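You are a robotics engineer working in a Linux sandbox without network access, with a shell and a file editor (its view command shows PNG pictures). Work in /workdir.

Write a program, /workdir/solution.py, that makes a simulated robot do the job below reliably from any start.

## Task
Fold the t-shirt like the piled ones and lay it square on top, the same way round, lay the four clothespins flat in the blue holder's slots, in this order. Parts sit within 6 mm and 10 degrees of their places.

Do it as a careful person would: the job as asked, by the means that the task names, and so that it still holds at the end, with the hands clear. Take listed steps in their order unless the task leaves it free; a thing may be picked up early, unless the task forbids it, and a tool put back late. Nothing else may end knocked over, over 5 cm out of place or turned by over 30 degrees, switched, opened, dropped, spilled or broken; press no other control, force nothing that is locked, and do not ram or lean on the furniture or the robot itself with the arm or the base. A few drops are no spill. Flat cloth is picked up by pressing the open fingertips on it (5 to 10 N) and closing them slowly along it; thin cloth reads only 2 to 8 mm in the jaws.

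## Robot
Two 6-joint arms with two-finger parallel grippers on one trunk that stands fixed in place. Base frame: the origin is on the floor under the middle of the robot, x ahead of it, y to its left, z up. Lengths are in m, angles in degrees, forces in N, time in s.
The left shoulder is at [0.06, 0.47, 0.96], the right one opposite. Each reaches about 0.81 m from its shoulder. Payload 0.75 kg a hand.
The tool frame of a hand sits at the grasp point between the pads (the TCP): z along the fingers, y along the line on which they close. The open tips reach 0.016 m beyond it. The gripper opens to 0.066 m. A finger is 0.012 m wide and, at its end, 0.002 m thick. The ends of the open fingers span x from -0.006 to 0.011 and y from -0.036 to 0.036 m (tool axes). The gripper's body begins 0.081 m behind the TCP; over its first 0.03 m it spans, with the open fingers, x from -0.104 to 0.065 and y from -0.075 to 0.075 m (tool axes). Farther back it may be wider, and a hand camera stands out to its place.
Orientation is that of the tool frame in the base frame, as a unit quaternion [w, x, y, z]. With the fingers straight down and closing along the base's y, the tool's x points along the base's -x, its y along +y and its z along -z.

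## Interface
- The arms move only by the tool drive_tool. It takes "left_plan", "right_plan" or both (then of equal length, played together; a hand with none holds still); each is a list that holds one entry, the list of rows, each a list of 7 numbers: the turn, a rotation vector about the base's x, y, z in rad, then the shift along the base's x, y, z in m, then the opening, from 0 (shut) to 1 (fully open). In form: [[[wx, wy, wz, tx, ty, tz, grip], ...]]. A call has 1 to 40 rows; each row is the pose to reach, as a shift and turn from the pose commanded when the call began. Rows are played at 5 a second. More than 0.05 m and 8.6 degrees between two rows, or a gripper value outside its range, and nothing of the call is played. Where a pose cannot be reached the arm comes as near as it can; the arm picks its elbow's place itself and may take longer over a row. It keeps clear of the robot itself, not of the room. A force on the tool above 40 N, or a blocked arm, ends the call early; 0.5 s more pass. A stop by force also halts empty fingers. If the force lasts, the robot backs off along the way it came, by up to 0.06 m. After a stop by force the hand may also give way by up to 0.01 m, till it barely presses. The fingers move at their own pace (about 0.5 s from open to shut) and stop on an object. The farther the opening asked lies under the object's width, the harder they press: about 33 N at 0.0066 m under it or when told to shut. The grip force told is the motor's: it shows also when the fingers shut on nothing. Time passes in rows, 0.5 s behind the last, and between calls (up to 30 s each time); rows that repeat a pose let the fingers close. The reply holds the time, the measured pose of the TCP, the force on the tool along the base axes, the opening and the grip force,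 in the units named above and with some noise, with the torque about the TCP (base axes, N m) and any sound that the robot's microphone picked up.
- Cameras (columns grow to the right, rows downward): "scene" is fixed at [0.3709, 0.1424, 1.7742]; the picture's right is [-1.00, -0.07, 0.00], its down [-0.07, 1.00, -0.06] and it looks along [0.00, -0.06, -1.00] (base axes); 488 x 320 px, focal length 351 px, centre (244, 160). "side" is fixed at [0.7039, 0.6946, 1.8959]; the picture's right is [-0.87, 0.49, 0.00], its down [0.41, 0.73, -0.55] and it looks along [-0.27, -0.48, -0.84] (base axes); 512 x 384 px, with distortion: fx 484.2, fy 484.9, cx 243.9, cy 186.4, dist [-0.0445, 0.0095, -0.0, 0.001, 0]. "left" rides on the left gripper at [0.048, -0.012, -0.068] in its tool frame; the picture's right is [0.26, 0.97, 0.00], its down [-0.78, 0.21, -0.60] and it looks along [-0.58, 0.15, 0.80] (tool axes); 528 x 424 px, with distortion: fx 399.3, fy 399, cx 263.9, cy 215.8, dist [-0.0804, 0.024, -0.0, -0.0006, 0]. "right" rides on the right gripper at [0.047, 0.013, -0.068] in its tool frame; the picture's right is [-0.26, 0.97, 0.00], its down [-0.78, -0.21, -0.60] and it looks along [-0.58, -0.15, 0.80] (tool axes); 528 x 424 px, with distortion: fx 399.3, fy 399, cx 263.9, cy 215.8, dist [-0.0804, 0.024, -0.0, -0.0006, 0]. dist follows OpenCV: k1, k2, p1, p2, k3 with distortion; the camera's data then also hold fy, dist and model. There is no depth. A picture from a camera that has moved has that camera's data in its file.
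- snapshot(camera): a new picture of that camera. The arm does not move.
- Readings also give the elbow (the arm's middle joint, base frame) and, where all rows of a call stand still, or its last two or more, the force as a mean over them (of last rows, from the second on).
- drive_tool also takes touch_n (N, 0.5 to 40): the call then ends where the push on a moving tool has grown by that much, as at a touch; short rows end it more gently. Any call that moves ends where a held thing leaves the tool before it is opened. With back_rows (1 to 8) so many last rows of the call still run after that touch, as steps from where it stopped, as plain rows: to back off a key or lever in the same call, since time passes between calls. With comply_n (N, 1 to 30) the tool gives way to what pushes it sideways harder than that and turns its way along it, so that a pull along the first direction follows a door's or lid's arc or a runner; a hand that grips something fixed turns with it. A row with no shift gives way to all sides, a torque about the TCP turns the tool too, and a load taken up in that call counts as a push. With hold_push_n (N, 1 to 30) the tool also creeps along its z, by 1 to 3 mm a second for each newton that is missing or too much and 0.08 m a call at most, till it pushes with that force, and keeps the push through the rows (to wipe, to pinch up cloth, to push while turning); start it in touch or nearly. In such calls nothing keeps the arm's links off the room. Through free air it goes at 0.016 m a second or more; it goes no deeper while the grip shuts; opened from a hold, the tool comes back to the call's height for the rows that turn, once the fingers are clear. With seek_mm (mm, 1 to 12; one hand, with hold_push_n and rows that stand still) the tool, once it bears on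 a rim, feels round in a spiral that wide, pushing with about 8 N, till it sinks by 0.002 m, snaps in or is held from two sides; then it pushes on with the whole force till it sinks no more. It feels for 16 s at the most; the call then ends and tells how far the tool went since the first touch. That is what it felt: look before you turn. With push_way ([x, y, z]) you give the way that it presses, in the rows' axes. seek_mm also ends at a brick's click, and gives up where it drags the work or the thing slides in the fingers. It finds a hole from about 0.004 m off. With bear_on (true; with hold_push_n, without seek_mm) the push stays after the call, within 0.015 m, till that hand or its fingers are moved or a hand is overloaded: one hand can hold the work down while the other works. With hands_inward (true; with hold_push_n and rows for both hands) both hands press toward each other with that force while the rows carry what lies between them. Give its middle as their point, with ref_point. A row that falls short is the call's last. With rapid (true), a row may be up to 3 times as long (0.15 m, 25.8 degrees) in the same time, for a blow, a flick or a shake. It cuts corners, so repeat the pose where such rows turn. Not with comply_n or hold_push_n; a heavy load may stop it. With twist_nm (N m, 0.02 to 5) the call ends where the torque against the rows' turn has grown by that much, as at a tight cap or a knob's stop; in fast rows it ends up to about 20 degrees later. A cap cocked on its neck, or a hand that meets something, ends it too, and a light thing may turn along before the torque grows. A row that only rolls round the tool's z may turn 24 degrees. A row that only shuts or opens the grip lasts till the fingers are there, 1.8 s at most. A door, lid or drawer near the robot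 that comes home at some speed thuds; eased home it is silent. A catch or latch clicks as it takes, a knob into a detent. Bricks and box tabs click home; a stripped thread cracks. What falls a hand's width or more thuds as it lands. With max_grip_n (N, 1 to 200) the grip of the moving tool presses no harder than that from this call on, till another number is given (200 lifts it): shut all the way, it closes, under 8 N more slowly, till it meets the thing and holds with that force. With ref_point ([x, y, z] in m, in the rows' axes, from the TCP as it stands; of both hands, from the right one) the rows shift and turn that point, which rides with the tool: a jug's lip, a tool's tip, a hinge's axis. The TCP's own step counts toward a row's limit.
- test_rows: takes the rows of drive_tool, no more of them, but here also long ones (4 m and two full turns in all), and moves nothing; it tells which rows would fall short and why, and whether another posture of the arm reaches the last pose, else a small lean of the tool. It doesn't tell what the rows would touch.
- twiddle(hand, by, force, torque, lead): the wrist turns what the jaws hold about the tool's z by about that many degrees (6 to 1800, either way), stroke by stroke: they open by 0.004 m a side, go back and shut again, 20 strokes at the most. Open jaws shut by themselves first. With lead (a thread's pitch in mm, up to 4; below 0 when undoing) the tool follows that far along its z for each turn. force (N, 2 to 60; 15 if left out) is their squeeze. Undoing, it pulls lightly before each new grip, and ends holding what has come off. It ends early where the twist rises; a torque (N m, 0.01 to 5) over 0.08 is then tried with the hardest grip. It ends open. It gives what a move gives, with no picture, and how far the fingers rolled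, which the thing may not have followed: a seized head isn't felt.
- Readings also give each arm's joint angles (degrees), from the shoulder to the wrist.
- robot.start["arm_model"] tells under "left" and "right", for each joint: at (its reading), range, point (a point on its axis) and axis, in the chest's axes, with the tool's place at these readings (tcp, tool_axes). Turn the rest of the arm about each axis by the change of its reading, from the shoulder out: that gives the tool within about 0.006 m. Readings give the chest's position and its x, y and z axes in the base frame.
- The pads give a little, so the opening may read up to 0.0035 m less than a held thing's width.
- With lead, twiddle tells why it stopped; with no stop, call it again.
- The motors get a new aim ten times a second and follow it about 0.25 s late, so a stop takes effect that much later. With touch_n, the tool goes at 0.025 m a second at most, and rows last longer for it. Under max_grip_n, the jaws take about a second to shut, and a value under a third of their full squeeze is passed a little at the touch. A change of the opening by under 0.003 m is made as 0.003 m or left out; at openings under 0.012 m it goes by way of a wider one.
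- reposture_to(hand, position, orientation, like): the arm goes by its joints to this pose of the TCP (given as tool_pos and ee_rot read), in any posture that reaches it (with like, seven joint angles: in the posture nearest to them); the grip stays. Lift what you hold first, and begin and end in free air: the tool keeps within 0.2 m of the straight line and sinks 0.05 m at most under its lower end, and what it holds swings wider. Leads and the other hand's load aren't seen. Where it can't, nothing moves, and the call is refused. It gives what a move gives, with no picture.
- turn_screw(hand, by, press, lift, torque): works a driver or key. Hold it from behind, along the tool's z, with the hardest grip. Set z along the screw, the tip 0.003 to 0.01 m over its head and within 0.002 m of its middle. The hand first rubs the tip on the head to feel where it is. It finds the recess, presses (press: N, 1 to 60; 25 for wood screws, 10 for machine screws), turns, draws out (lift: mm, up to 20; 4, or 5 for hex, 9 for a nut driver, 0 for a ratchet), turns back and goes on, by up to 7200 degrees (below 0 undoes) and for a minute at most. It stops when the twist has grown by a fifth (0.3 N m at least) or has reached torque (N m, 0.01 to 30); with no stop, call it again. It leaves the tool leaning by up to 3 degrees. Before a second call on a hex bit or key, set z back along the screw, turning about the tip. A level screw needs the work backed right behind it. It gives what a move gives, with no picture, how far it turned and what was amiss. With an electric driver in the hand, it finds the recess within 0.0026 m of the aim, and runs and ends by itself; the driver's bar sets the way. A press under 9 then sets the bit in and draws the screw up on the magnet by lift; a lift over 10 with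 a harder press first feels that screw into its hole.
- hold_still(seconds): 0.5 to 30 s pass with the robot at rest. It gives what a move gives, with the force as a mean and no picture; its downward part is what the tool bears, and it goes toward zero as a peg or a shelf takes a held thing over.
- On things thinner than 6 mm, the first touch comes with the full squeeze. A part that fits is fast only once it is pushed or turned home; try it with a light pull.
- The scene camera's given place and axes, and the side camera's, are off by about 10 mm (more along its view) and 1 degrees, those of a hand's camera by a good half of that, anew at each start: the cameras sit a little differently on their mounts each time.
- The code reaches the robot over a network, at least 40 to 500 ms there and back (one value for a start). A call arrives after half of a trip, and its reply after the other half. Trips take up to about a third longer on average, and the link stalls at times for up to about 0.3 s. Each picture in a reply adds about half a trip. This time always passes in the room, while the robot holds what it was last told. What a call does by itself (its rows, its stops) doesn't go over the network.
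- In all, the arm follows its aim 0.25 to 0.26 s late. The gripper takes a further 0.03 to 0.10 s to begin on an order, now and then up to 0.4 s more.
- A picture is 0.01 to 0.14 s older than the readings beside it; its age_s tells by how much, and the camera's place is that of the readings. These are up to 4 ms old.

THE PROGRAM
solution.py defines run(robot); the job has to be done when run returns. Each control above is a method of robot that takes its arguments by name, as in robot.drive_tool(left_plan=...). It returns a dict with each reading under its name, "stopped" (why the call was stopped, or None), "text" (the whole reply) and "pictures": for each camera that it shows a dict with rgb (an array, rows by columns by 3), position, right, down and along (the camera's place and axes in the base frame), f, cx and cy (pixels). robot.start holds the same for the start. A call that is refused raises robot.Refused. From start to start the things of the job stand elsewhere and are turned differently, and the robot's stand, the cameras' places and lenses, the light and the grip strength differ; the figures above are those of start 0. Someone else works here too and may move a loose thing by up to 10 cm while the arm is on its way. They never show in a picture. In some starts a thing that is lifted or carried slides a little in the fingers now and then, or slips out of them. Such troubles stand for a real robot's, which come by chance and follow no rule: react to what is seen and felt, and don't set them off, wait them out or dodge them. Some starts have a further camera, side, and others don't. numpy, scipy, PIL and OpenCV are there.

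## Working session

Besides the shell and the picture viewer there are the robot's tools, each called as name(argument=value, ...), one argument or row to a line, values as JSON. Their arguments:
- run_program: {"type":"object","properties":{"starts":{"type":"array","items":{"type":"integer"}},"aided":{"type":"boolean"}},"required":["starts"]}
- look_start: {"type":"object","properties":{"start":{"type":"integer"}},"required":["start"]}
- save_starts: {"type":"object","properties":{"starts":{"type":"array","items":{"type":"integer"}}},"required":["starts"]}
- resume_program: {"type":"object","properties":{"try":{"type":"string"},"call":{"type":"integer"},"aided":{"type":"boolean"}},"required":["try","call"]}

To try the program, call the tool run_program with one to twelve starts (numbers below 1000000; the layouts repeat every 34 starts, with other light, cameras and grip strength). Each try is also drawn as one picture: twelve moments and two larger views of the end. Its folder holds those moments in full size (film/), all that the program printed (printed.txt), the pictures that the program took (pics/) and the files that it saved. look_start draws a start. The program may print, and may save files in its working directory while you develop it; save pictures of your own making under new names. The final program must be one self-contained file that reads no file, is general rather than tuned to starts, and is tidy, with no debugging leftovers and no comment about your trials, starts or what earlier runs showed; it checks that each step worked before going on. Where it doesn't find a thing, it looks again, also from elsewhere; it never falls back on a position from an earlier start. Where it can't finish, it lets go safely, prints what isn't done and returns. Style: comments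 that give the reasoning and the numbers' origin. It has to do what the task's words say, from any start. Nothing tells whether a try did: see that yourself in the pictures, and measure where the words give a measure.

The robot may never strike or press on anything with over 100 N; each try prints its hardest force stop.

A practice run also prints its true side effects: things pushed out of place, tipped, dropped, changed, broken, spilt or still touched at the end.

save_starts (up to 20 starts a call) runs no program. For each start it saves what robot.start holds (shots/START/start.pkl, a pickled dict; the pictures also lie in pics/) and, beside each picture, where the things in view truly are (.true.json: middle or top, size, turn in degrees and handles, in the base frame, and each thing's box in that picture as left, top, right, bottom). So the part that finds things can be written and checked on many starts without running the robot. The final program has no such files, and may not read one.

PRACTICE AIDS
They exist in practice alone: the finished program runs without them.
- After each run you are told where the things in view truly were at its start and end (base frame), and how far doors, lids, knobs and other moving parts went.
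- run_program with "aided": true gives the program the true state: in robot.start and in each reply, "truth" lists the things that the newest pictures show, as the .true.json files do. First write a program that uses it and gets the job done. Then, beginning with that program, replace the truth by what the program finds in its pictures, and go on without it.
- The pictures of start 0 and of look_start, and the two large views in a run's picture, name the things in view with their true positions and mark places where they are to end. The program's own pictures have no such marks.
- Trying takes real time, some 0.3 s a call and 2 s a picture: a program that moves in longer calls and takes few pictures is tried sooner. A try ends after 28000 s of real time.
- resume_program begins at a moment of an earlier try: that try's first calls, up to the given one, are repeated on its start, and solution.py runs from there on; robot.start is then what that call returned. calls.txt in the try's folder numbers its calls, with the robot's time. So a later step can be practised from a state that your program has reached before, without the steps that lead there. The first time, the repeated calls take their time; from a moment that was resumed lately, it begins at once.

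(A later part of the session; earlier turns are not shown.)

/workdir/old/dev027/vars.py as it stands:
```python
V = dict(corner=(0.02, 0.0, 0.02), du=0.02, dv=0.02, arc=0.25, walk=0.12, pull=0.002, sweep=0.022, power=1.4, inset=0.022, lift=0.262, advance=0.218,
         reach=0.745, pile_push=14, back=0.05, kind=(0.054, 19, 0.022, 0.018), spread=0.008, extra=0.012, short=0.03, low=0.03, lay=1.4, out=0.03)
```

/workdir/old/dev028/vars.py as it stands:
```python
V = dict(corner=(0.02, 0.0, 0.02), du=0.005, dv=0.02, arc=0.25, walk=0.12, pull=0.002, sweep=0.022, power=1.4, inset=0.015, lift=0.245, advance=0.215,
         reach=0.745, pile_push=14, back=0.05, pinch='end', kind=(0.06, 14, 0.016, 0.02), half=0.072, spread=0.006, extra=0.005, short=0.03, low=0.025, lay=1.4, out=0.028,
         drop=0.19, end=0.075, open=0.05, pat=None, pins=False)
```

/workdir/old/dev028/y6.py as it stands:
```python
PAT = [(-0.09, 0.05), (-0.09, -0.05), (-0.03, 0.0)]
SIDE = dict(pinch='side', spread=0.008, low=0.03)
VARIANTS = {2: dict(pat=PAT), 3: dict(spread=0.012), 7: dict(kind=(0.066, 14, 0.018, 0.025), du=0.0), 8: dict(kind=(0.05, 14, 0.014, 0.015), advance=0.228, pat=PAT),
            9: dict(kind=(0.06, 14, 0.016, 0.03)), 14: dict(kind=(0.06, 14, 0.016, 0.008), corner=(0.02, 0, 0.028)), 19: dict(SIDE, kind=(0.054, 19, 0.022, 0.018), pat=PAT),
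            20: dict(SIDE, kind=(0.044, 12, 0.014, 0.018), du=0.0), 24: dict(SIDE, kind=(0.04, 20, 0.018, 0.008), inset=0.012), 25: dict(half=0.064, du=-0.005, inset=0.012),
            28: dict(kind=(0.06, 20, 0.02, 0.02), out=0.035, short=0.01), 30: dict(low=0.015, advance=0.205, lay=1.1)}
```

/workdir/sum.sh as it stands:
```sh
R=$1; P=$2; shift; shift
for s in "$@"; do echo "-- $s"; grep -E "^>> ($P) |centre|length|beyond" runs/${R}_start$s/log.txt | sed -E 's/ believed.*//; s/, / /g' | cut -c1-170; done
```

```bash
cd /workdir; A="2 3 7 8 9 14 19 20 24 25 28 30"; bash sum.sh 031 "Htop|Hdown|E|F" $A
```

```text
-- 2
>> Htop [(-3 -38 259) (16 45 264) (168 -45 16) (165 55 20) (263 16 2)] 0.34 268
>> Hdown [(213 -46 54) (231 80 29) (174 -56 12) (176 48 14) (270 3 2)] 0.28 58
   length 220
>> E [(109 18 58) (94 -68 58) (8 52 65) (8 -39 62) (94 -12 65)] 0.26 79
  centre (7.0 1.2) pile (-79.5 64.6 1.0)
   beyond 0
>> F [(113 18 58) (99 -68 59) (10 53 64) (8 -41 58) (98 -15 59)] 0.27 78
  centre (9.0 1.2) pile (1.6 7.8 2.0)
-- 3
>> Htop [(6 -34 262) (9 32 249) (175 -45 7) (157 54 19) (261 8 2)] 0.34 265
>> Hdown [(228 -58 36) (219 67 29) (177 -45 4) (165 55 9) (264 -2 2)] 0.29 51
   length 228
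>> E [(108 32 58) (89 -65 53) (-4 43 71) (-3 -46 51) (101 6 57)] 0.26 83
  centre (1.2 0.7) pile (-27.5 92.4 -0.9)
   beyond 0
>> F [(108 26 58) (94 -74 53) (0 29 60) (0 -53 50) (104 -1 55)] 0.26 82
  centre (5.7 -5.7) pile (-9.2 11.6 -1.9)
-- 7
>> Htop [(5 -43 256) (11 33 251) (175 -40 15) (157 53 21) (258 19 2)] 0.34 266
>> Hdown [(215 -49 41) (222 60 22) (178 -54 8) (167 40 15) (267 -1 2)] 0.29 52
   length 225
>> E [(122 36 55) (85 -50 54) (31 58 55) (5 -25 47) (107 -3 47)] 0.27 85
  centre (10.0 9.0) pile (-134.4 132.7 0.4)
   beyond 0
>> F [(122 38 55) (85 -49 54) (30 58 54) (6 -25 46) (106 -2 47)] 0.27 84
  centre (10.1 10.0) pile (-8.6 21.0 0.4)
-- 8
>> Htop [(24 -49 265) (10 46 256) (171 -45 8) (155 61 14) (261 17 2)] 0.35 266
>> Hdown [(223 -70 50) (222 67 34) (167 -51 5) (158 56 9) (262 3 2)] 0.28 53
   length 221
>> E [(112 56 59) (109 -46 55) (11 47 62) (-2 -40 47) (101 7 47)] 0.28 81
  centre (3.2 1.6) pile (-99.7 123.1 -2.9)
   beyond 0
>> F [(113 55 57) (111 -54 56) (13 39 52) (-1 -42 47) (100 -2 47)] 0.28 81
  centre (5.7 -2.7) pile (3.1 19.9 -2.9)
-- 9
>> Htop [(8 -33 268) (9 51 252) (172 -51 10) (174 58 14) (260 14 2)] 0.33 270
>> Hdown [(234 -54 55) (227 62 34) (175 -59 6) (186 50 8) (267 -1 2)] 0.27 57
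   length 221
>> E [(119 41 54) (114 -53 60) (23 60 56) (26 -32 52) (101 -5 48)] 0.26 79
  centre (11.5 8.4) pile (-15.4 32.9 -0.3)
   beyond 0
>> F [(118 41 53) (116 -55 58) (25 54 56) (26 -34 50) (102 -9 48)] 0.26 80
  centre (12.1 5.8) pile (-5.8 7.3 -2.3)
-- 14
>> Htop [(16 -37 268) (7 31 263) (174 -37 12) (151 63 24) (254 23 2)] 0.32 271
>> Hdown [(235 -83 39) (227 36 46) (181 -55 6) (161 45 18) (262 2 2)] 0.27 54
   length 220
>> E [(111 74 63) (107 -34 61) (28 61 59) (17 -43 52) (106 6 65)] 0.24 85
  centre (9.3 7.0) pile (-100.5 93.1 -1.3)
   beyond 0
>> F [(112 76 63) (111 -34 58) (28 62 59) (20 -44 51) (108 6 63)] 0.24 83
  centre (10.2 7.3) pile (-3.8 3.8 -2.3)
-- 19
>> Htop [(22 -42 262) (10 41 258) (163 -56 10) (162 41 17) (260 3 2)] 0.34 265
>> Hdown [(231 -76 42) (225 67 44) (173 -60 6) (173 39 14) (269 -2 2)] 0.28 55
   length 221
>> E [(110 61 55) (101 -46 60) (12 59 57) (13 -28 47) (109 9 50)] 0.27 79
  centre (9.8 7.8) pile (-45.5 100.3 -0.1)
   beyond 0
>> F [(113 59 54) (104 -52 61) (16 54 55) (15 -30 47) (111 0 47)] 0.27 85
  centre (12.3 3.5) pile (1.4 14.0 -0.1)
-- 20
>> Htop [(14 -39 267) (29 32 233) (179 -45 11) (166 60 10) (264 20 2)] 0.34 269
>> Hdown [(234 -59 47) (228 57 14) (183 -57 6) (174 48 9) (269 2 2)] 0.27 53
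   length 224
>> E [(115 42 56) (78 -57 56) (25 57 59) (6 -41 54) (102 1 48)] 0.26 84
  centre (6.1 5.9) pile (-61.3 108.2 -0.3)
   beyond 0
>> F [(114 44 54) (79 -59 56) (25 55 59) (7 -42 52) (103 1 48)] 0.26 86
  centre (7.0 5.0) pile (-1.7 -0.2 -1.3)
-- 24
>> Htop [(9 -23 259) (12 45 265) (171 -38 11) (160 66 17) (257 19 2)] 0.33 265
>> Hdown [(197 -31 62) (204 71 44) (174 -53 4) (171 52 10) (264 -4 2)] 0.28 62
   length 220
>> E [(125 28 54) (101 -46 58) (13 54 61) (9 -44 59) (95 6 50)] 0.26 80
  centre (5.2 2.7) pile (-14.7 50.1 -1.0)
   beyond 0
>> F [(124 26 54) (101 -50 56) (13 50 60) (8 -49 57) (94 1 49)] 0.26 80
  centre (5.0 -0.2) pile (-1.2 0.0 -2.0)
-- 25
>> Htop [(9 -31 263) (14 39 256) (164 -53 12) (153 50 17) (256 14 2)] 0.34 267
>> Hdown [(224 -37 51) (228 79 22) (168 -55 8) (169 50 11) (267 2 2)] 0.27 53
   length 220
>> E [(115 35 58) (79 -73 51) (12 59 62) (7 -40 59) (95 -7 57)] 0.25 79
  centre (4.1 5.9) pile (-113.0 125.1 -0.0)
   beyond 0
>> F [(118 37 56) (83 -75 51) (15 59 62) (10 -40 55) (99 -8 55)] 0.26 79
  centre (7.0 6.0) pile (-5.3 -0.9 -1.0)
-- 28
>> Htop [(1 -37 253) (0 42 259) (169 -57 12) (160 53 15) (259 1 2)] 0.34 262
>> Hdown [(204 -38 43) (229 61 36) (178 -56 7) (169 57 9) (268 2 2)] 0.28 49
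   length 222
>> E [(119 34 52) (96 -51 58) (14 57 64) (-25 -37 60) (88 -6 66)] 0.28 77
  centre (1.1 5.0) pile (-93.6 113.3 2.9)
   beyond 0
>> F [(118 38 54) (100 -49 59) (11 58 59) (-22 -36 59) (90 -1 65)] 0.28 76
  centre (2.0 5.0) pile (-3.0 6.2 1.9)
-- 30
>> Htop [(3 -37 266) (8 30 255) (172 -42 10) (170 58 14) (257 23 2)] 0.33 270
>> Hdown [(236 -56 45) (234 50 33) (175 -53 9) (186 46 10) (267 1 2)] 0.27 51
   length 222
>> E [(134 67 41) (122 -14 53) (30 67 64) (47 -32 51) (116 19 50)] 0.24 85
  centre (26.9 12.4) pile (-73.1 29.4 2.1)
   beyond 0
>> F [(137 68 34) (129 -17 46) (34 66 63) (56 -34 51) (121 19 47)] 0.24 86
  centre (32.0 12.1) pile (-4.9 3.3 1.1)
```

```bash
cd /workdir; cat dev/f7_cloth.py; cat dev/vars.py
```

```text
# ---------------------------------------------------------------- handling cloth

# A kind of pinch: how wide the jaws come down, how far they tilt so that the outer finger is on the
# table when the inner one is on the cloth, how thick that is, and how far the hand moves in as they
# shut, so that the inner finger does not drag the top layer out.
Pinch = namedtuple("Pinch", "gap tilt thickness sweep")
EDGE_PINCH = Pinch(0.028, 6, 0.003, 0.001)
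HEM_PINCH = Pinch(0.032, 8, 0.008, 0.005)
OUTSIDE = 0.008                        # the outer finger comes down this far off the cloth
TRIES = 4

# Where to pinch: a point on an edge, the heading into the cloth, the hand's yaw, the kind, and its lean along the edge.
Grip = namedtuple("Grip", "edge inward yaw kind lean", defaults=[0])


def pressing(force):
    return {"hold_push_n": force, "push_way": [0, 0, -1]}


def holds_cloth(arm):
    return 0.001 < arm.gap < 0.016


def pinch_pose(arm, grip):
    """The jaws across an edge. For reach they lean along it, which keeps both fingertips down."""
    spot = grip.edge + unit(grip.inward) * (grip.kind.gap / 2 - OUTSIDE)
    along, R = arm.easy_yaw(spot, grip.yaw), tool_axes(grip.yaw, grip.kind.tilt, grip.inward)
    leans = sorted(range(-40, 41), key=lambda lean: abs(lean - grip.lean))
    return arm.first_reachable([(spot, tipped(lean, along) @ R) for lean in leans])


def hover(arm, grip):
    """Come to a place from which the camera sees the edge just ahead of the fingertips."""
    spot, R = pinch_pose(arm, grip)
    arm.rise(0.07)
    arm.travel(spot - R[:, 2] * 0.1 + UP * 0.02, R, grip.kind.gap / FULL_GAP)
    arm.move([(spot - R[:, 2] * 0.07, R)])


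def pinch(grips):
    """From the hover, pinch up the cloth's edge where the cameras see it. True if every hand holds it.

    The hands shut together: one alone would drag the cloth from under the other.
    """
    poses, kind = {}, next(iter(grips.values())).kind
    for arm, grip in grips.items():
        seen = arm.look().cloth_edge(grip.edge, grip.inward, RIM if kind.thickness > 0.01 else max(kind.thickness / 2, RIM))
        poses[arm] = pinch_pose(arm, grip if seen is None or kind.thickness > 0.01 else grip._replace(edge=seen))
    for height in (kind.thickness + 0.03, kind.thickness + 0.012, kind.thickness / 3 + 0.006):
        move({arm: [(spot + UP * height, R)] for arm, (spot, R) in poses.items()})
    shares, plans = np.array([0, 0, 0, 0.2, 0.4, 0.6, 0.8, 1, 1]), {}
    for arm, grip in grips.items():
        way = [(arm.tip + unit(grip.inward) * kind.sweep * share, arm.axes) for share in shares]
        plans[arm] = arm.rows_for(way, arm.grip * (1 - shares))[0]
    shut = play(plans, max_grip_n=200, **pressing(6))
    for arm in grips:
        if not shut or arm.gap > 0.01:
            arm.set_gap(0)
    return all(map(holds_cloth, grips))


def take_hold(grips):
    """Pinch with each arm at its grip. True if all of them hold."""
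    for _ in range(TRIES):
        for arm, grip in grips.items():
            hover(arm, grip)
        if pinch(grips):
            return True
        for arm, grip in grips.items():
            arm.set_gap(grip.kind.gap)
    return False


def carry(arms, stations, pace=0.7):
    """Take held cloth through stations, each a list of the arms' poses. False if it slipped out."""
    for _ in range(4):
        move(dict(zip(arms, zip(*stations))), pace=pace)
        if not all(map(holds_cloth, arms)):
            return False
        if all(np.linalg.norm(arm.tip - tip) < 0.006 for arm, (tip, _) in zip(arms, stations[-1])):
            break
        # The call ended early, or the arms sag: go on from the nearest station.
        at = np.argmin([np.linalg.norm(poses[0][0] - arms[0].tip) for poses in stations])
        stations = stations[min(at + 1, len(stations) - 1):]
    return True


def let_go(arms, gap, opening, leaving):
    """Open the jaws to `gap` while the hands shift by half of that along `opening`, so that one finger stays
    put. Then take the hands through the shifts in `leaving`."""
    move({arm: [arm.reaching(arm.tip + opening * (gap - arm.gap) / 2, arm.axes)] for arm in arms}, gap / FULL_GAP)
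    for arm in arms:
        if arm.gap < gap - 0.005:
            arm.set_gap(gap)
    move({arm: [arm.reaching(arm.tip + shift, arm.axes) for shift in leaving] for arm in arms}, pace=0.5)


def slide(arm, stations, thickness, push=4):
    """Press the open fingertips on the cloth at the first frame and take it through the others.

    The fingers grip the cloth better than the table does, so a light push is enough.
    """
    lean = next((lean for lean in range(41)
                 if all(arm.spare(at.origin, tool_axes(at.yaw, lean)) > 0.02 for at in stations)), 40)
    first, R = stations[0], tool_axes(stations[0].yaw, lean)
    arm.rise(0.1)
    arm.travel(first(0, 0, 0.1), R, 1.0)
    arm.lower(first.origin, R, [thickness + 0.03, thickness])
    arm.send([[0] * 6 + [1]] * 6, **pressing(push))
    offset, way = arm.tip - first.origin, []
    for a, b in zip(stations, stations[1:]):
        steps = int(max(apart(a.origin, b.origin) / 0.024, abs(b.yaw - a.yaw) / 6)) + 1
        way += [(a.origin + (b.origin - a.origin) * share + offset, tool_axes(a.yaw + (b.yaw - a.yaw) * share, lean))
                for share in np.linspace(0, 1, steps + 1)[1:]]
    arm.move(way, **pressing(push))
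    arm.rise(0.1)


# ---------------------------------------------------------------- folding the shirt

CREASE = 0.093                         # the side creases lie half the pile's width from the middle line
HALF_WIDTH, NAPE = 0.166, np.array([0.434, 0.0])
CUFF, CUFF_YAW = np.array([0.296, 0.2325]), 32     # the middle of the left cuff's edge, and that edge's heading
HALF_FOLDED = np.array([*SHIRT[SHIRT[:, 1] < CREASE], (0.424, CREASE), (0.0, CREASE)])
STRIP = mirrored([(0.0, 0.092), (0.424, 0.096), (0.438, 0.067), (0.449, 0.054), (0.436, 0.026), (0.434, 0.0)])
APART_LEAN = 35                        # two hands that work side by side lean apart by this much
SHARES = np.linspace(0, 1, 13)[1:]
GRIP_U = 0.07                          # the finished shirt is held this far ahead of its middle, at the shoulders


class Folding:
    """The shirt lies face down with its collar far; the piled ones lie face up with their collars far.

    So its sides and then its hem are folded onto its back, the bundle is turned round on the table, and
    two hands flip it end over end onto the pile. Only the left arm reaches the flat shirt and only the
    right one the pile's far end, so both are slid to where the next step can reach them.
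    """

    def __init__(self, left, right, scene):
        self.left, self.right, self.scene = left, right, scene
        self.hands, self.sides = [left, right], {left: 1, right: -1}
        self.home, self.tilt = scene.pile, 0
        # The table ends 0.04 m before the hem, and the trunk keeps the hands beyond x = 0.26.
        self.near = max(0.335, min(scene.shirt(0, v)[0] for v in (-HALF_WIDTH, HALF_WIDTH)) - 0.01)
        self.strip_place = Frame(self.near, max(0.155, max(self.home(u, v)[1] for u, v in PILE) + CREASE + 0.02), 0)
        # Turned a little to the left, the bundle leaves the left wrist room to roll through the flip.
        self.flip_place = self.strip_place.shifted(0.12, 0, 167)

    def fold_and_lay(self):
        self.fold_side(self.scene.shirt, 1)
        shirt = self.bring_in_right_cuff(self.scene.shirt)
        self.fold_side(shirt, -1)
        bundle = self.turn_round(self.fold_hem(*self.bring_in_strip(shirt)))
        self.bring_in_pile()
        self.lay_on_pile(bundle)

    def view(self, spot, distance, yaw, lean=-15):
        self.left.rise(0.1)
        return self.left.view(spot, distance, yaw, lean).without(self.scene.pile, PILE, PILE_TOP)

    def measure(self, frame, polygon, height, spots, **how):
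        """Fit an outline near a frame to views of some spots in it."""
        pictures = [self.view(frame(*spot), 0.38, wrap(frame.yaw, 180) - 10) for spot in spots]
        middle = (polygon.min(0) + polygon.max(0)) / 2
        fitted = fit_outline(pictures, "cloth", frame.shifted(*middle), polygon - middle, [height], gate=0.08, **how)
        return fitted, pictures

    def fold_side(self, shirt, side):
        """Fold a sleeve (side 1: the left one, -1: the right) onto the back; the shirt's side follows it."""
        left, cuff, guess = self.left, CUFF * [1, side], shirt
        if V["corner"]:
            cu, cdu, cdv = V["corner"]
            if not take_hold({left: Grip(shirt(cu, side * HALF_WIDTH), shirt.yaw - side * 90, shirt.yaw, EDGE_PINCH)}):
                raise Unfinished("a corner of the hem could not be pinched")
            self.lay_over(shirt(cu + cdu, side * (2 * CREASE - HALF_WIDTH + cdv), 0.02), shirt.yaw + side * 90, side, 0.25)
            mark(self, "corner", shirt)
            guess = shirt.shifted(-0.02, -side * 0.005)
        picture = self.view(guess(*cuff), 0.22, shirt.yaw + side * CUFF_YAW, 0)
        seen = fit_outline([picture], "cloth", guess.shifted(*cuff), SHIRT - cuff, [RIM], gate=0.045, reach=0.085)
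        if not take_hold({left: Grip(seen.origin, seen.yaw + side * (CUFF_YAW - 90), seen.yaw + side * CUFF_YAW, EDGE_PINCH)}):
            raise Unfinished("a cuff could not be pinched")
        # The cuff's mirror image in the crease, but 0.04 m nearer the collar: that pulls the hem's corner over too.
        end = shirt(cuff[0] + V["du"], side * (2 * CREASE - CUFF[1] + V["dv"]), 0.022 - 0.004 * side)
        self.lay_over(end, shirt.yaw + side * (90 - CUFF_YAW), side, V["arc"])
        mark(self, "cuff", shirt)
        self.tuck_side(shirt, side)

    def lay_over(self, end, pointing, side, arc):
        """Take the held edge over in a low arc and let it go, the fingers pointing along the cloth that trails
        from them. A high arc would drag the lower layer."""
        left = self.left
        start, R, R_end = left.tip, left.axes, tool_axes(pointing - side * 90, 45, pointing)
        way = [(start + (end - start) * (1 - np.cos(a)) / 2 + UP * apart(start, end) * arc * np.sin(a),
                blend(R, R_end, a / np.pi)) for a in np.linspace(0, np.pi, 13)[1:]]
        carry([left], [[left.reaching(*pose)] for pose in way], 1.0)
        out = unit(pointing) * -0.025
        let_go([left], 0.015, UP * abs(left.axes[2, 1]), [out + UP * 0.009, out * 1.5 + UP * 0.07])

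    def tuck_side(self, shirt, side):
        """Fold in the hem's corner if it has stayed outside the crease."""
        for _ in range(TRIES):
            picture = self.view(shirt(0.07, side * 0.09), 0.36, shirt.yaw)
            rim = shirt.local(picture.on_plane(picture.rim("cloth"), TABLE + 0.006)) * [1, side]
            rim = rim[(abs(rim[:, 0] - 0.05) < 0.1) & (rim[:, 1] > CREASE + 0.022) & (rim[:, 1] < 0.22)]
            if len(rim) < 20:
                return
            u, v = rim[rim[:, 1].argmax()]
            if take_hold({self.left: Grip(shirt(u + 0.008, side * (v - 0.004)), shirt.yaw - side * 90, shirt.yaw, EDGE_PINCH)}):
                # The flap lies taut when the corner is at its mirror image in the crease.
                self.lay_over(shirt(0.012, side * (2 * CREASE - HALF_WIDTH + 0.01), 0.02), shirt.yaw + side * 90, side, 0.25)

    def bring_in_right_cuff(self, shirt):
        """Slide the half-folded shirt left till its right cuff is in reach and clear of the pile."""
        def awkward(frame):
            cuff = frame(CUFF[0], -CUFF[1])
            return self.left.distance(cuff) > 0.665 or signed_distance(self.home.local([cuff]), PILE)[0] < 0.07

        shift = next((shift for shift in np.arange(0, 0.16, 0.01) if not awkward(shirt.shifted(0, shift))), 0.16)
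        if shift > 0.015:
            slide(self.left, [shirt.shifted(0.22, 0.06 + v, -90) for v in (0, shift)], 0.012)
            shirt = shirt.shifted(0, shift)
        fitted, _ = self.measure(shirt, HALF_FOLDED, RIM, [(0.07, -0.07), (0.28, -0.1)])
        return fitted.shifted(*-(HALF_FOLDED.min(0) + HALF_FOLDED.max(0)) / 2)

    def strip_ends(self, strip):
        """Frames at the hem and at the nape of the folded strip, which may be bent."""
        whole, pictures = self.measure(strip, STRIP, 0.007, [(0.05, 0), (0.3, 0)])
        strip = whole.shifted(-STRIP[:, 0].max() / 2, 0)
        return [fit_outline(pictures, "cloth", strip.shifted(*end), STRIP - end, [0.007], gate=0.04, reach=0.17,
                            stretch=(0, stretch)) for end, stretch in ((np.zeros(2), 0.15), (NAPE, 0.05))]

    def bring_in_strip(self, strip):
        """Walk the strip to where both hands reach its hem. Returns the frames of its ends.

        Pressed at its middle it would kink. Pressed 0.12 m from an end, it swings about a point
        0.07 m from the other end, with a third of the bending. So its ends are swung in turn.
        """
        place = self.strip_place
        for _ in range(2 * TRIES):
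            steps = np.ceil(abs(place.local(strip(0.22, 0))[1]) / V["walk"])
            goal = between(strip, place, 1 / max(steps, 1))
            pivot = strip(0.37, 0)
            swung = frame_at(pivot, strip.yaw + wrap(heading_of(pivot - goal(0.1, 0)) - strip.yaw)).shifted(-0.37, 0)
            slide(self.left, [at.shifted(0.12, 0, -90) for at in (strip, swung)], 0.012, 6)
            slide(self.left, [at.shifted(0.31, 0, -45) for at in (swung, goal)], 0.014, 6)
            hem, nape = self.strip_ends(goal)
            strip = frame_at(hem.origin, heading_of(nape.origin - hem.origin))
            if abs(place.local(strip(0.22, 0))[1]) < 0.025 and apart(hem.origin, place.origin) < 0.03:
                break
        return hem, nape

    def grip_end(self, end, half, kind):
        """Pinch an end of the cloth, this far to either side of its middle. Returns where across it each hand holds."""
        if not take_hold({arm: Grip(end(0, side * half), end.yaw, end.yaw - side * 90, kind, APART_LEAN)
                          for arm, side in self.sides.items()}):
            raise Unfinished("it could not be pinched with both hands")
        return {arm: end.local(arm.tip)[1] for arm in self.hands}

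    def carry_end(self, held, stations):
        """Take a held end through stations of a frame, a distance along it and a height."""
        poses = [[arm.reaching(frame(u, held[arm], height * (1 - side * self.tilt / 0.49)), tool_axes(frame.yaw - side * 90, APART_LEAN))
                  for arm, side in self.sides.items()] for frame, u, height in stations]
        if not carry(self.hands, poses):
            raise Unfinished("it slipped out of the fingers")

    def wipe_off(self, frame, gap, length, rise):
        let_go(self.hands, gap, frame.u, [frame.u * length + UP * rise, frame.u * (length + 0.005) + UP * 0.07])

    def fold_hem(self, hem, nape):
        """Fold the hem up to the collar. Returns about where the bundle then lies."""
        half = -hem.outline[0, 1] - V["inset"]
        held = self.grip_end(hem, half, HEM_PINCH._replace(sweep=V["hem_sweep"]))
        held = {arm: held[arm] + side * V["pull"] for arm, side in self.sides.items()}
        strip = top = frame_at(hem.origin, heading_of(nape.origin - hem.origin))
        # Lifting the hem draws the collar in by as much, which brings it within the right arm's reach.
        while top.origin[0] > max(0.29, self.near - 0.06) and self.right.distance(top(0.22, -half)) > 0.72:
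            top = top.shifted(-0.005, 0)
        lift = V["lift"]
        self.tilt = V["tilt"]
        self.carry_end(held, [(between(strip, top, share), 0, 0.012 + (lift - 0.012) * share) for share in SHARES])
        mark(self, "top", top)
        ramp = [(V["advance"] * share, V["hem_low"] + (lift - V["hem_low"]) * (1 - share ** V["power"])) for share in SHARES]
        self.carry_end(held, [(top, *at) for at in ramp[:6]])
        # The collar end swings as it is drawn in. Half way over, each hand sees the opposite shoulder.
        nape = fit_outline([arm.look() for arm in self.hands], "cloth", top.shifted(0.262, 0), STRIP - NAPE, [0.007], gate=0.05, reach=0.14)
        goal = nape.shifted(-0.262, 0) if nape.support > 0.12 else top
        self.carry_end(held, [(between(top, goal, min(k / 4, 1)), *at) for k, at in enumerate(ramp[6:], 1)])
        top, self.tilt = goal, 0
        mark(self, "down", top)
        self.wipe_off(top, *V["hem_wipe"])
        self.right.park()
        return top.shifted(0.16, 0)

    def measure_bundle(self, bundle):
        spots = [(-0.04 * np.sign(np.cos(np.radians(bundle.yaw))), 0)]
        return self.measure(bundle, PILE, 0.012, spots, stretch=(0.1, 0.1))[0]

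    def turn_round(self, bundle):
        """Turn the bundle on the table till its open end faces the robot. Returns its frame."""
        goal = self.flip_place
        for _ in range(TRIES):
            bundle = self.measure_bundle(bundle)
            swing = wrap(goal.yaw - bundle.yaw - 90) + 90
            if abs(swing) < 12 and apart(bundle.origin, goal.origin) < 0.025:
                break
            start = frame_at(bundle.origin, -45 - swing / 2)
            swing *= 1.05                                      # the cloth slips by about this much under the fingers
            way = [start, frame_at(goal.origin, start.yaw + swing)]
            if abs(swing) > 45:        # its corners swing wide: keep them from the table's edge and from the pins
                way[1:1] = [frame_at(goal.origin + [0.02, 0.06, 0], start.yaw + swing * share) for share in (0.05, 0.95)]
            slide(self.left, way, 0.02, 8)
            bundle = goal
        else:
            bundle = self.measure_bundle(bundle)
        self.left.park()
        return bundle

    def laying_place(self):
        """The place nearest the pile's own where both hands reach its far end, clear of the holder and the bundle."""
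        home = self.home
        places = home.grid(0.26, 0.01).reshape(-1, 3)
        cost = np.linalg.norm(places - home.origin, axis=1)
        for arm, side in self.sides.items():
            grips = places + home(GRIP_U, side * 0.07) - home.origin
            cost += 10 * np.maximum(np.linalg.norm((grips - SHOULDER[arm.side])[:, :2], axis=1) - V["reach"], 0)
        for frame, polygon in ((self.scene.holder, HOLDER), (self.flip_place, PILE)):
            cost += 10 * np.maximum(0.02 - signed_distance(places[:, :2], touching(home, frame, polygon)), 0)
        return frame_at(places[cost.argmin()], home.yaw)

    def bring_in_pile(self):
        """Slide the pile to the laying place by a press on its top, as near its middle as the arm reaches."""
        right, goal = self.right, self.laying_place()
        for _ in range(TRIES):
            pile = self.scene.measure_pile()
            if apart(goal.origin, pile.origin) < 0.02:
                return
            yaw = right.away((pile.origin + goal.origin) / 2)
            beyond = max(right.distance(goal.origin), right.distance(pile.origin), 0.71) - 0.71
            slide(right, [frame_at(at.origin, yaw).shifted(-beyond, 0) for at in (pile, goal)], PILE_TOP, V["pile_push"])
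            self.scene.pile = frame_at(goal.origin, pile.yaw)

    def lay_on_pile(self, bundle):
        """Take the bundle by its shoulders, hang it, and lay it face up on the pile."""
        self.right.park()
        picture = self.view(bundle(0.075, 0), 0.34, wrap(bundle.yaw, 180) - 10)
        nape = fit_outline([picture], "cloth", bundle.shifted(0.1, 0), STRIP - NAPE, [0.007], gate=0.04, reach=0.13, stretch=(0, 0.05))
        shoulders, pile = nape.shifted(0, 0, 180), self.scene.pile
        length = shoulders.local(bundle(bundle.outline[:, 0].min(), 0))[0]
        mark(self, "length", length)
        kind = Pinch(*V["kind"])
        held = self.grip_end(shoulders.shifted(V["deeper"], 0), V["half"], kind)
        held = {arm: held[arm] + side * V["spread"] for arm, side in self.sides.items()}
        drop, low = length - kind.gap + OUTSIDE - V["deeper"] + V["drop"], PILE_TOP + V["low"]
        run, end = drop + V["short"], drop + V["end"]
        hung, touch = shoulders.shifted(0.09, 0), pile.shifted(end - run, 0)
        self.carry_end(held, [(shoulders, 0.05 + 0.04 * share, 0.025 + 0.235 * share) for share in SHARES]
                       + [(between(hung, touch, share), 0, 0.26) for share in SHARES[2::3]])
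        mark(self, "hung", pile)
        ramp = [(touch, run * share, low + (PILE_TOP + drop - low) * (1 - share ** V["lay"])) for share in [0, *SHARES]]
        for part in (ramp[:1], ramp[1:7], ramp[7:]):
            self.carry_end(held, part)
        mark(self, "laid", pile)
        self.wipe_off(pile, *V["wipe"])
        for arm in self.hands:
            arm.rise(0.16)

    def return_pile(self):
        """Slide the pile back to its place by a press on the laid shirt."""
        right, pile, home = self.right, self.scene.pile, self.home
        if apart(pile.origin, home.origin) < 0.025:
            return
        push, spot, over = V["return"]
        way = unit(heading_of(home.origin - pile.origin))
        shift = home.origin - pile.origin
        yaw = right.away((pile.origin + home.origin) / 2)
        beyond = max(right.distance(pile(spot, 0) + shift + way * over), 0.73) - 0.73
        first = pile(spot, 0) - unit(yaw) * beyond
        stations = [first, first + shift + way * over]
        mark(self, "beyond", beyond)
        slide(right, [frame_at(at, yaw) for at in stations], PILE_TOP + 0.02, push)
        self.scene.pile = frame_at(home.origin, pile.yaw)

    def work_areas(self):
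        """Convex polygons that the cloth and the pile will sweep."""
        strip = [self.strip_place(u, v) for u in (-0.06, 0.46) for v in (-0.125, 0.2)]
        bundle = [self.flip_place(u, v) for u in (-0.12, 0.12) for v in (-0.11, 0.11)]
        way = [frame(u, v) for frame in (self.laying_place(), self.home) for u in (-0.135, 0.11) for v in (-0.1, 0.1)]
        return [hull(strip), hull(bundle), hull(way)]


def touching(pile, frame, polygon):
    """The polygon of places for the pile's middle at which it would touch another thing."""
    return hull([frame(*a) - pile(*b) + pile.origin for a in polygon for b in PILE])
V = dict(corner=(0.02, 0.0, 0.02), du=0.005, dv=0.02, arc=0.25, walk=0.12, pull=0.003, power=1.4, inset=0.015, lift=0.245, advance=0.207, tilt=0.0,
         hem_sweep=0.005, hem_low=0.035, hem_wipe=(0.02, 0.03, -0.008), reach=0.745, pile_push=14, kind=(0.066, 14, 0.018, 0.025), deeper=0.0, half=0.07, spread=0.009,
         short=0.01, low=0.035, lay=1.4, drop=0.025, end=-0.14, wipe=(0.025, 0.04, -0.013), stroke=None, pins=True)
V['return'] = (16, 0.0, 0.015)
```

```bash
cd /workdir; A="2 3 7 8 9 14 19 20 24 25 28 30"; PILE=1 H=0.17 W=0.16 RES=0.001 Z=0.06 C=6 python3 rect.py 031 F0 $A; cp pics/a.png pics/f0.png; H=0.15 W=0.14 RES=0.0009 Z=0.02 C=6 python3 rect.py 031 T0 $A; cp pics/a.png pics/t0.png; cat dev/hooks.py; cat dev/y6.py 2>/dev/null | head -40
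```

```text
JOB = {}
def staged(cls, name, tag):
    f = getattr(cls, name)
    def g(self, *a):
        stage(tag if isinstance(tag, str) else tag(*a)); JOB[cls.__name__] = self; return f(self, *a)
    setattr(cls, name, g)
for n, t in dict(fold_side=lambda s, side: 'L' if side > 0 else 'R', bring_in_right_cuff='D', bring_in_strip='W', fold_hem='H', turn_round='T', bring_in_pile='M', lay_on_pile='Y').items(): staged(Folding, n, t)
staged(Scene, '__init__', 'S'); staged(Pins, 'clear_away', 'K'); staged(Pins, 'fill_holder', 'P')
def true_piles():
    return [tf(t).shifted(0, 0, 90) for t in sorted(thing('folded orange t-shirt'), key=lambda t: -t['centre'][2])]
def beauty(job, tag):
    R, P = job.right, job.scene.pile; stage(tag)
    R.view(P(-0.02, 0, 0.06), 0.36, P.yaw, -22); T = true_piles()
    if T: T = Frame(*T[0].origin[:2], wrap(T[0].yaw, 180)); report(T, tag); log('  centre', err(frame_at(thing('orange t-shirt')[0]['centre'], 0), T)[:2], 'pile', err(T, job.home), 'believed', err(P, T), 'lower', [err(t, T, 180) for t in true_piles()[1:]])
    if tag in 'EF': R.view(P(0, 0, 0.06), 0.27, P.yaw + 75, 45); R.rise(0.2)
_ret = Folding.return_pile
def return_pile(self):
    beauty(self, 'E')
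    stage('B')
    try: _ret(self)
    finally: beauty(self, 'F')
    if V['stroke']:
        stage('A'); R = self.right; T = true_piles()[0]; P = Frame(*T.origin[:2], wrap(T.yaw, 180)); push, u, du, dv = V['stroke']
        slide(R, [frame_at(P(*uv), P.yaw) for uv in ((u, 0), (u + du, dv))], PILE_TOP + 0.02, push); R.rise(0.16); beauty(self, 'G')
Folding.return_pile = return_pile
def mark(job, tag, F):
    robot = job.right.robot
    if tag == 'holder':
        F, empty, astray = F; HT = thing('blue holder')
        if HT: HT = tf(HT[0]); log('holder', err(F, HT, 180), len(empty), [err(p, HT.shifted(0, 0, 90), 180) for p in astray], 'true', [(*err(tf(t), HT.shifted(0, 0, 90), 180), round((t['centre'][2] - TABLE) * 1000), t['tilt']) for t in thing('clothespin') if apart(t['centre'], HT.origin) < 0.08])
    elif tag in ('length', 'beyond'): log('  ', tag, round(F * 1000))
    elif tag == 'pile': log('pile', err(F, job.home), [err(t, F, 180) for t in true_piles()])
    elif isinstance(job, Folding):
        name = STAGE[0] + tag; fixed(robot, 'side', name)
        if not thing('orange t-shirt'): fixed(robot, 'scene', name + 's')
        report(F, name)
        if tag not in ('corner', 'cuff'): show(job.left, tag, F); show(job.right, tag, F)
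_pinch = pinch
def pinch(grips):
    ok = _pinch(grips)
    for arm, grip in grips.items(): show(arm, f'pinch {ok}', frame_at(grip.edge, grip.inward))
    return ok
_edge = Picture.cloth_edge
def cloth_edge(self, near, inward, h):
    e = _edge(self, near, inward, h); log('  edge', None if e is None else round(1000 * frame_at(near, inward).local(e)[0], 1)); return e
Picture.cloth_edge = cloth_edge
_fit = fit_outline
def fit_outline(ps, kind, frame, polygon, *a, **k):
    f = _fit(ps, kind, frame, polygon, *a, **k)
    if kind == 'cloth': log('  fit', err(f, frame), (np.ptp(f.outline, axis=0) * 1000).round(), round(f.support, 2), f.origin[:2].round(3), round(f.yaw, 1))
    return f
fit_outline.__defaults__ = None
_pick = Pins.pick
def pick(self, pin, *a):
    m = _pick(self, pin, *a); log('pick', pin.origin[:2].round(3), m and (round(m[0] * 1000, 1), round(m[1])), self.right.gap); return m
Pins.pick = pick
Pins.fill_holder = (lambda f: lambda self: V['pins'] and f(self))(Pins.fill_holder)
_run = run
@guarded
def run(robot):
    V.update(VARIANTS.get(start_id(robot), {})); log(VARIANTS.get(start_id(robot))); stage('C'); _run(robot)
VARIANTS = {
    2: dict(), 3: dict(tilt=0.006), 7: dict(tilt=0.006, advance=0.197), 8: dict(advance=0.197), 9: dict(tilt=0.006, hem_sweep=0.01), 14: dict(hem_sweep=0.01, half=0.064),
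    19: dict(tilt=0.006, half=0.064, advance=0.197), 20: dict(tilt=0.006, inset=0.022, pull=0.006), 24: dict(inset=0.022, pull=0.006, advance=0.187),
    25: dict(tilt=0.006, kind=(0.066, 10, 0.014, 0.025)), 28: dict(kind=(0.066, 14, 0.018, 0.015), wipe=(0.025, 0.05, -0.013)), 30: dict(tilt=0.006, short=-0.015, low=0.045, wipe=(0.025, 0.05, -0.023))}
```

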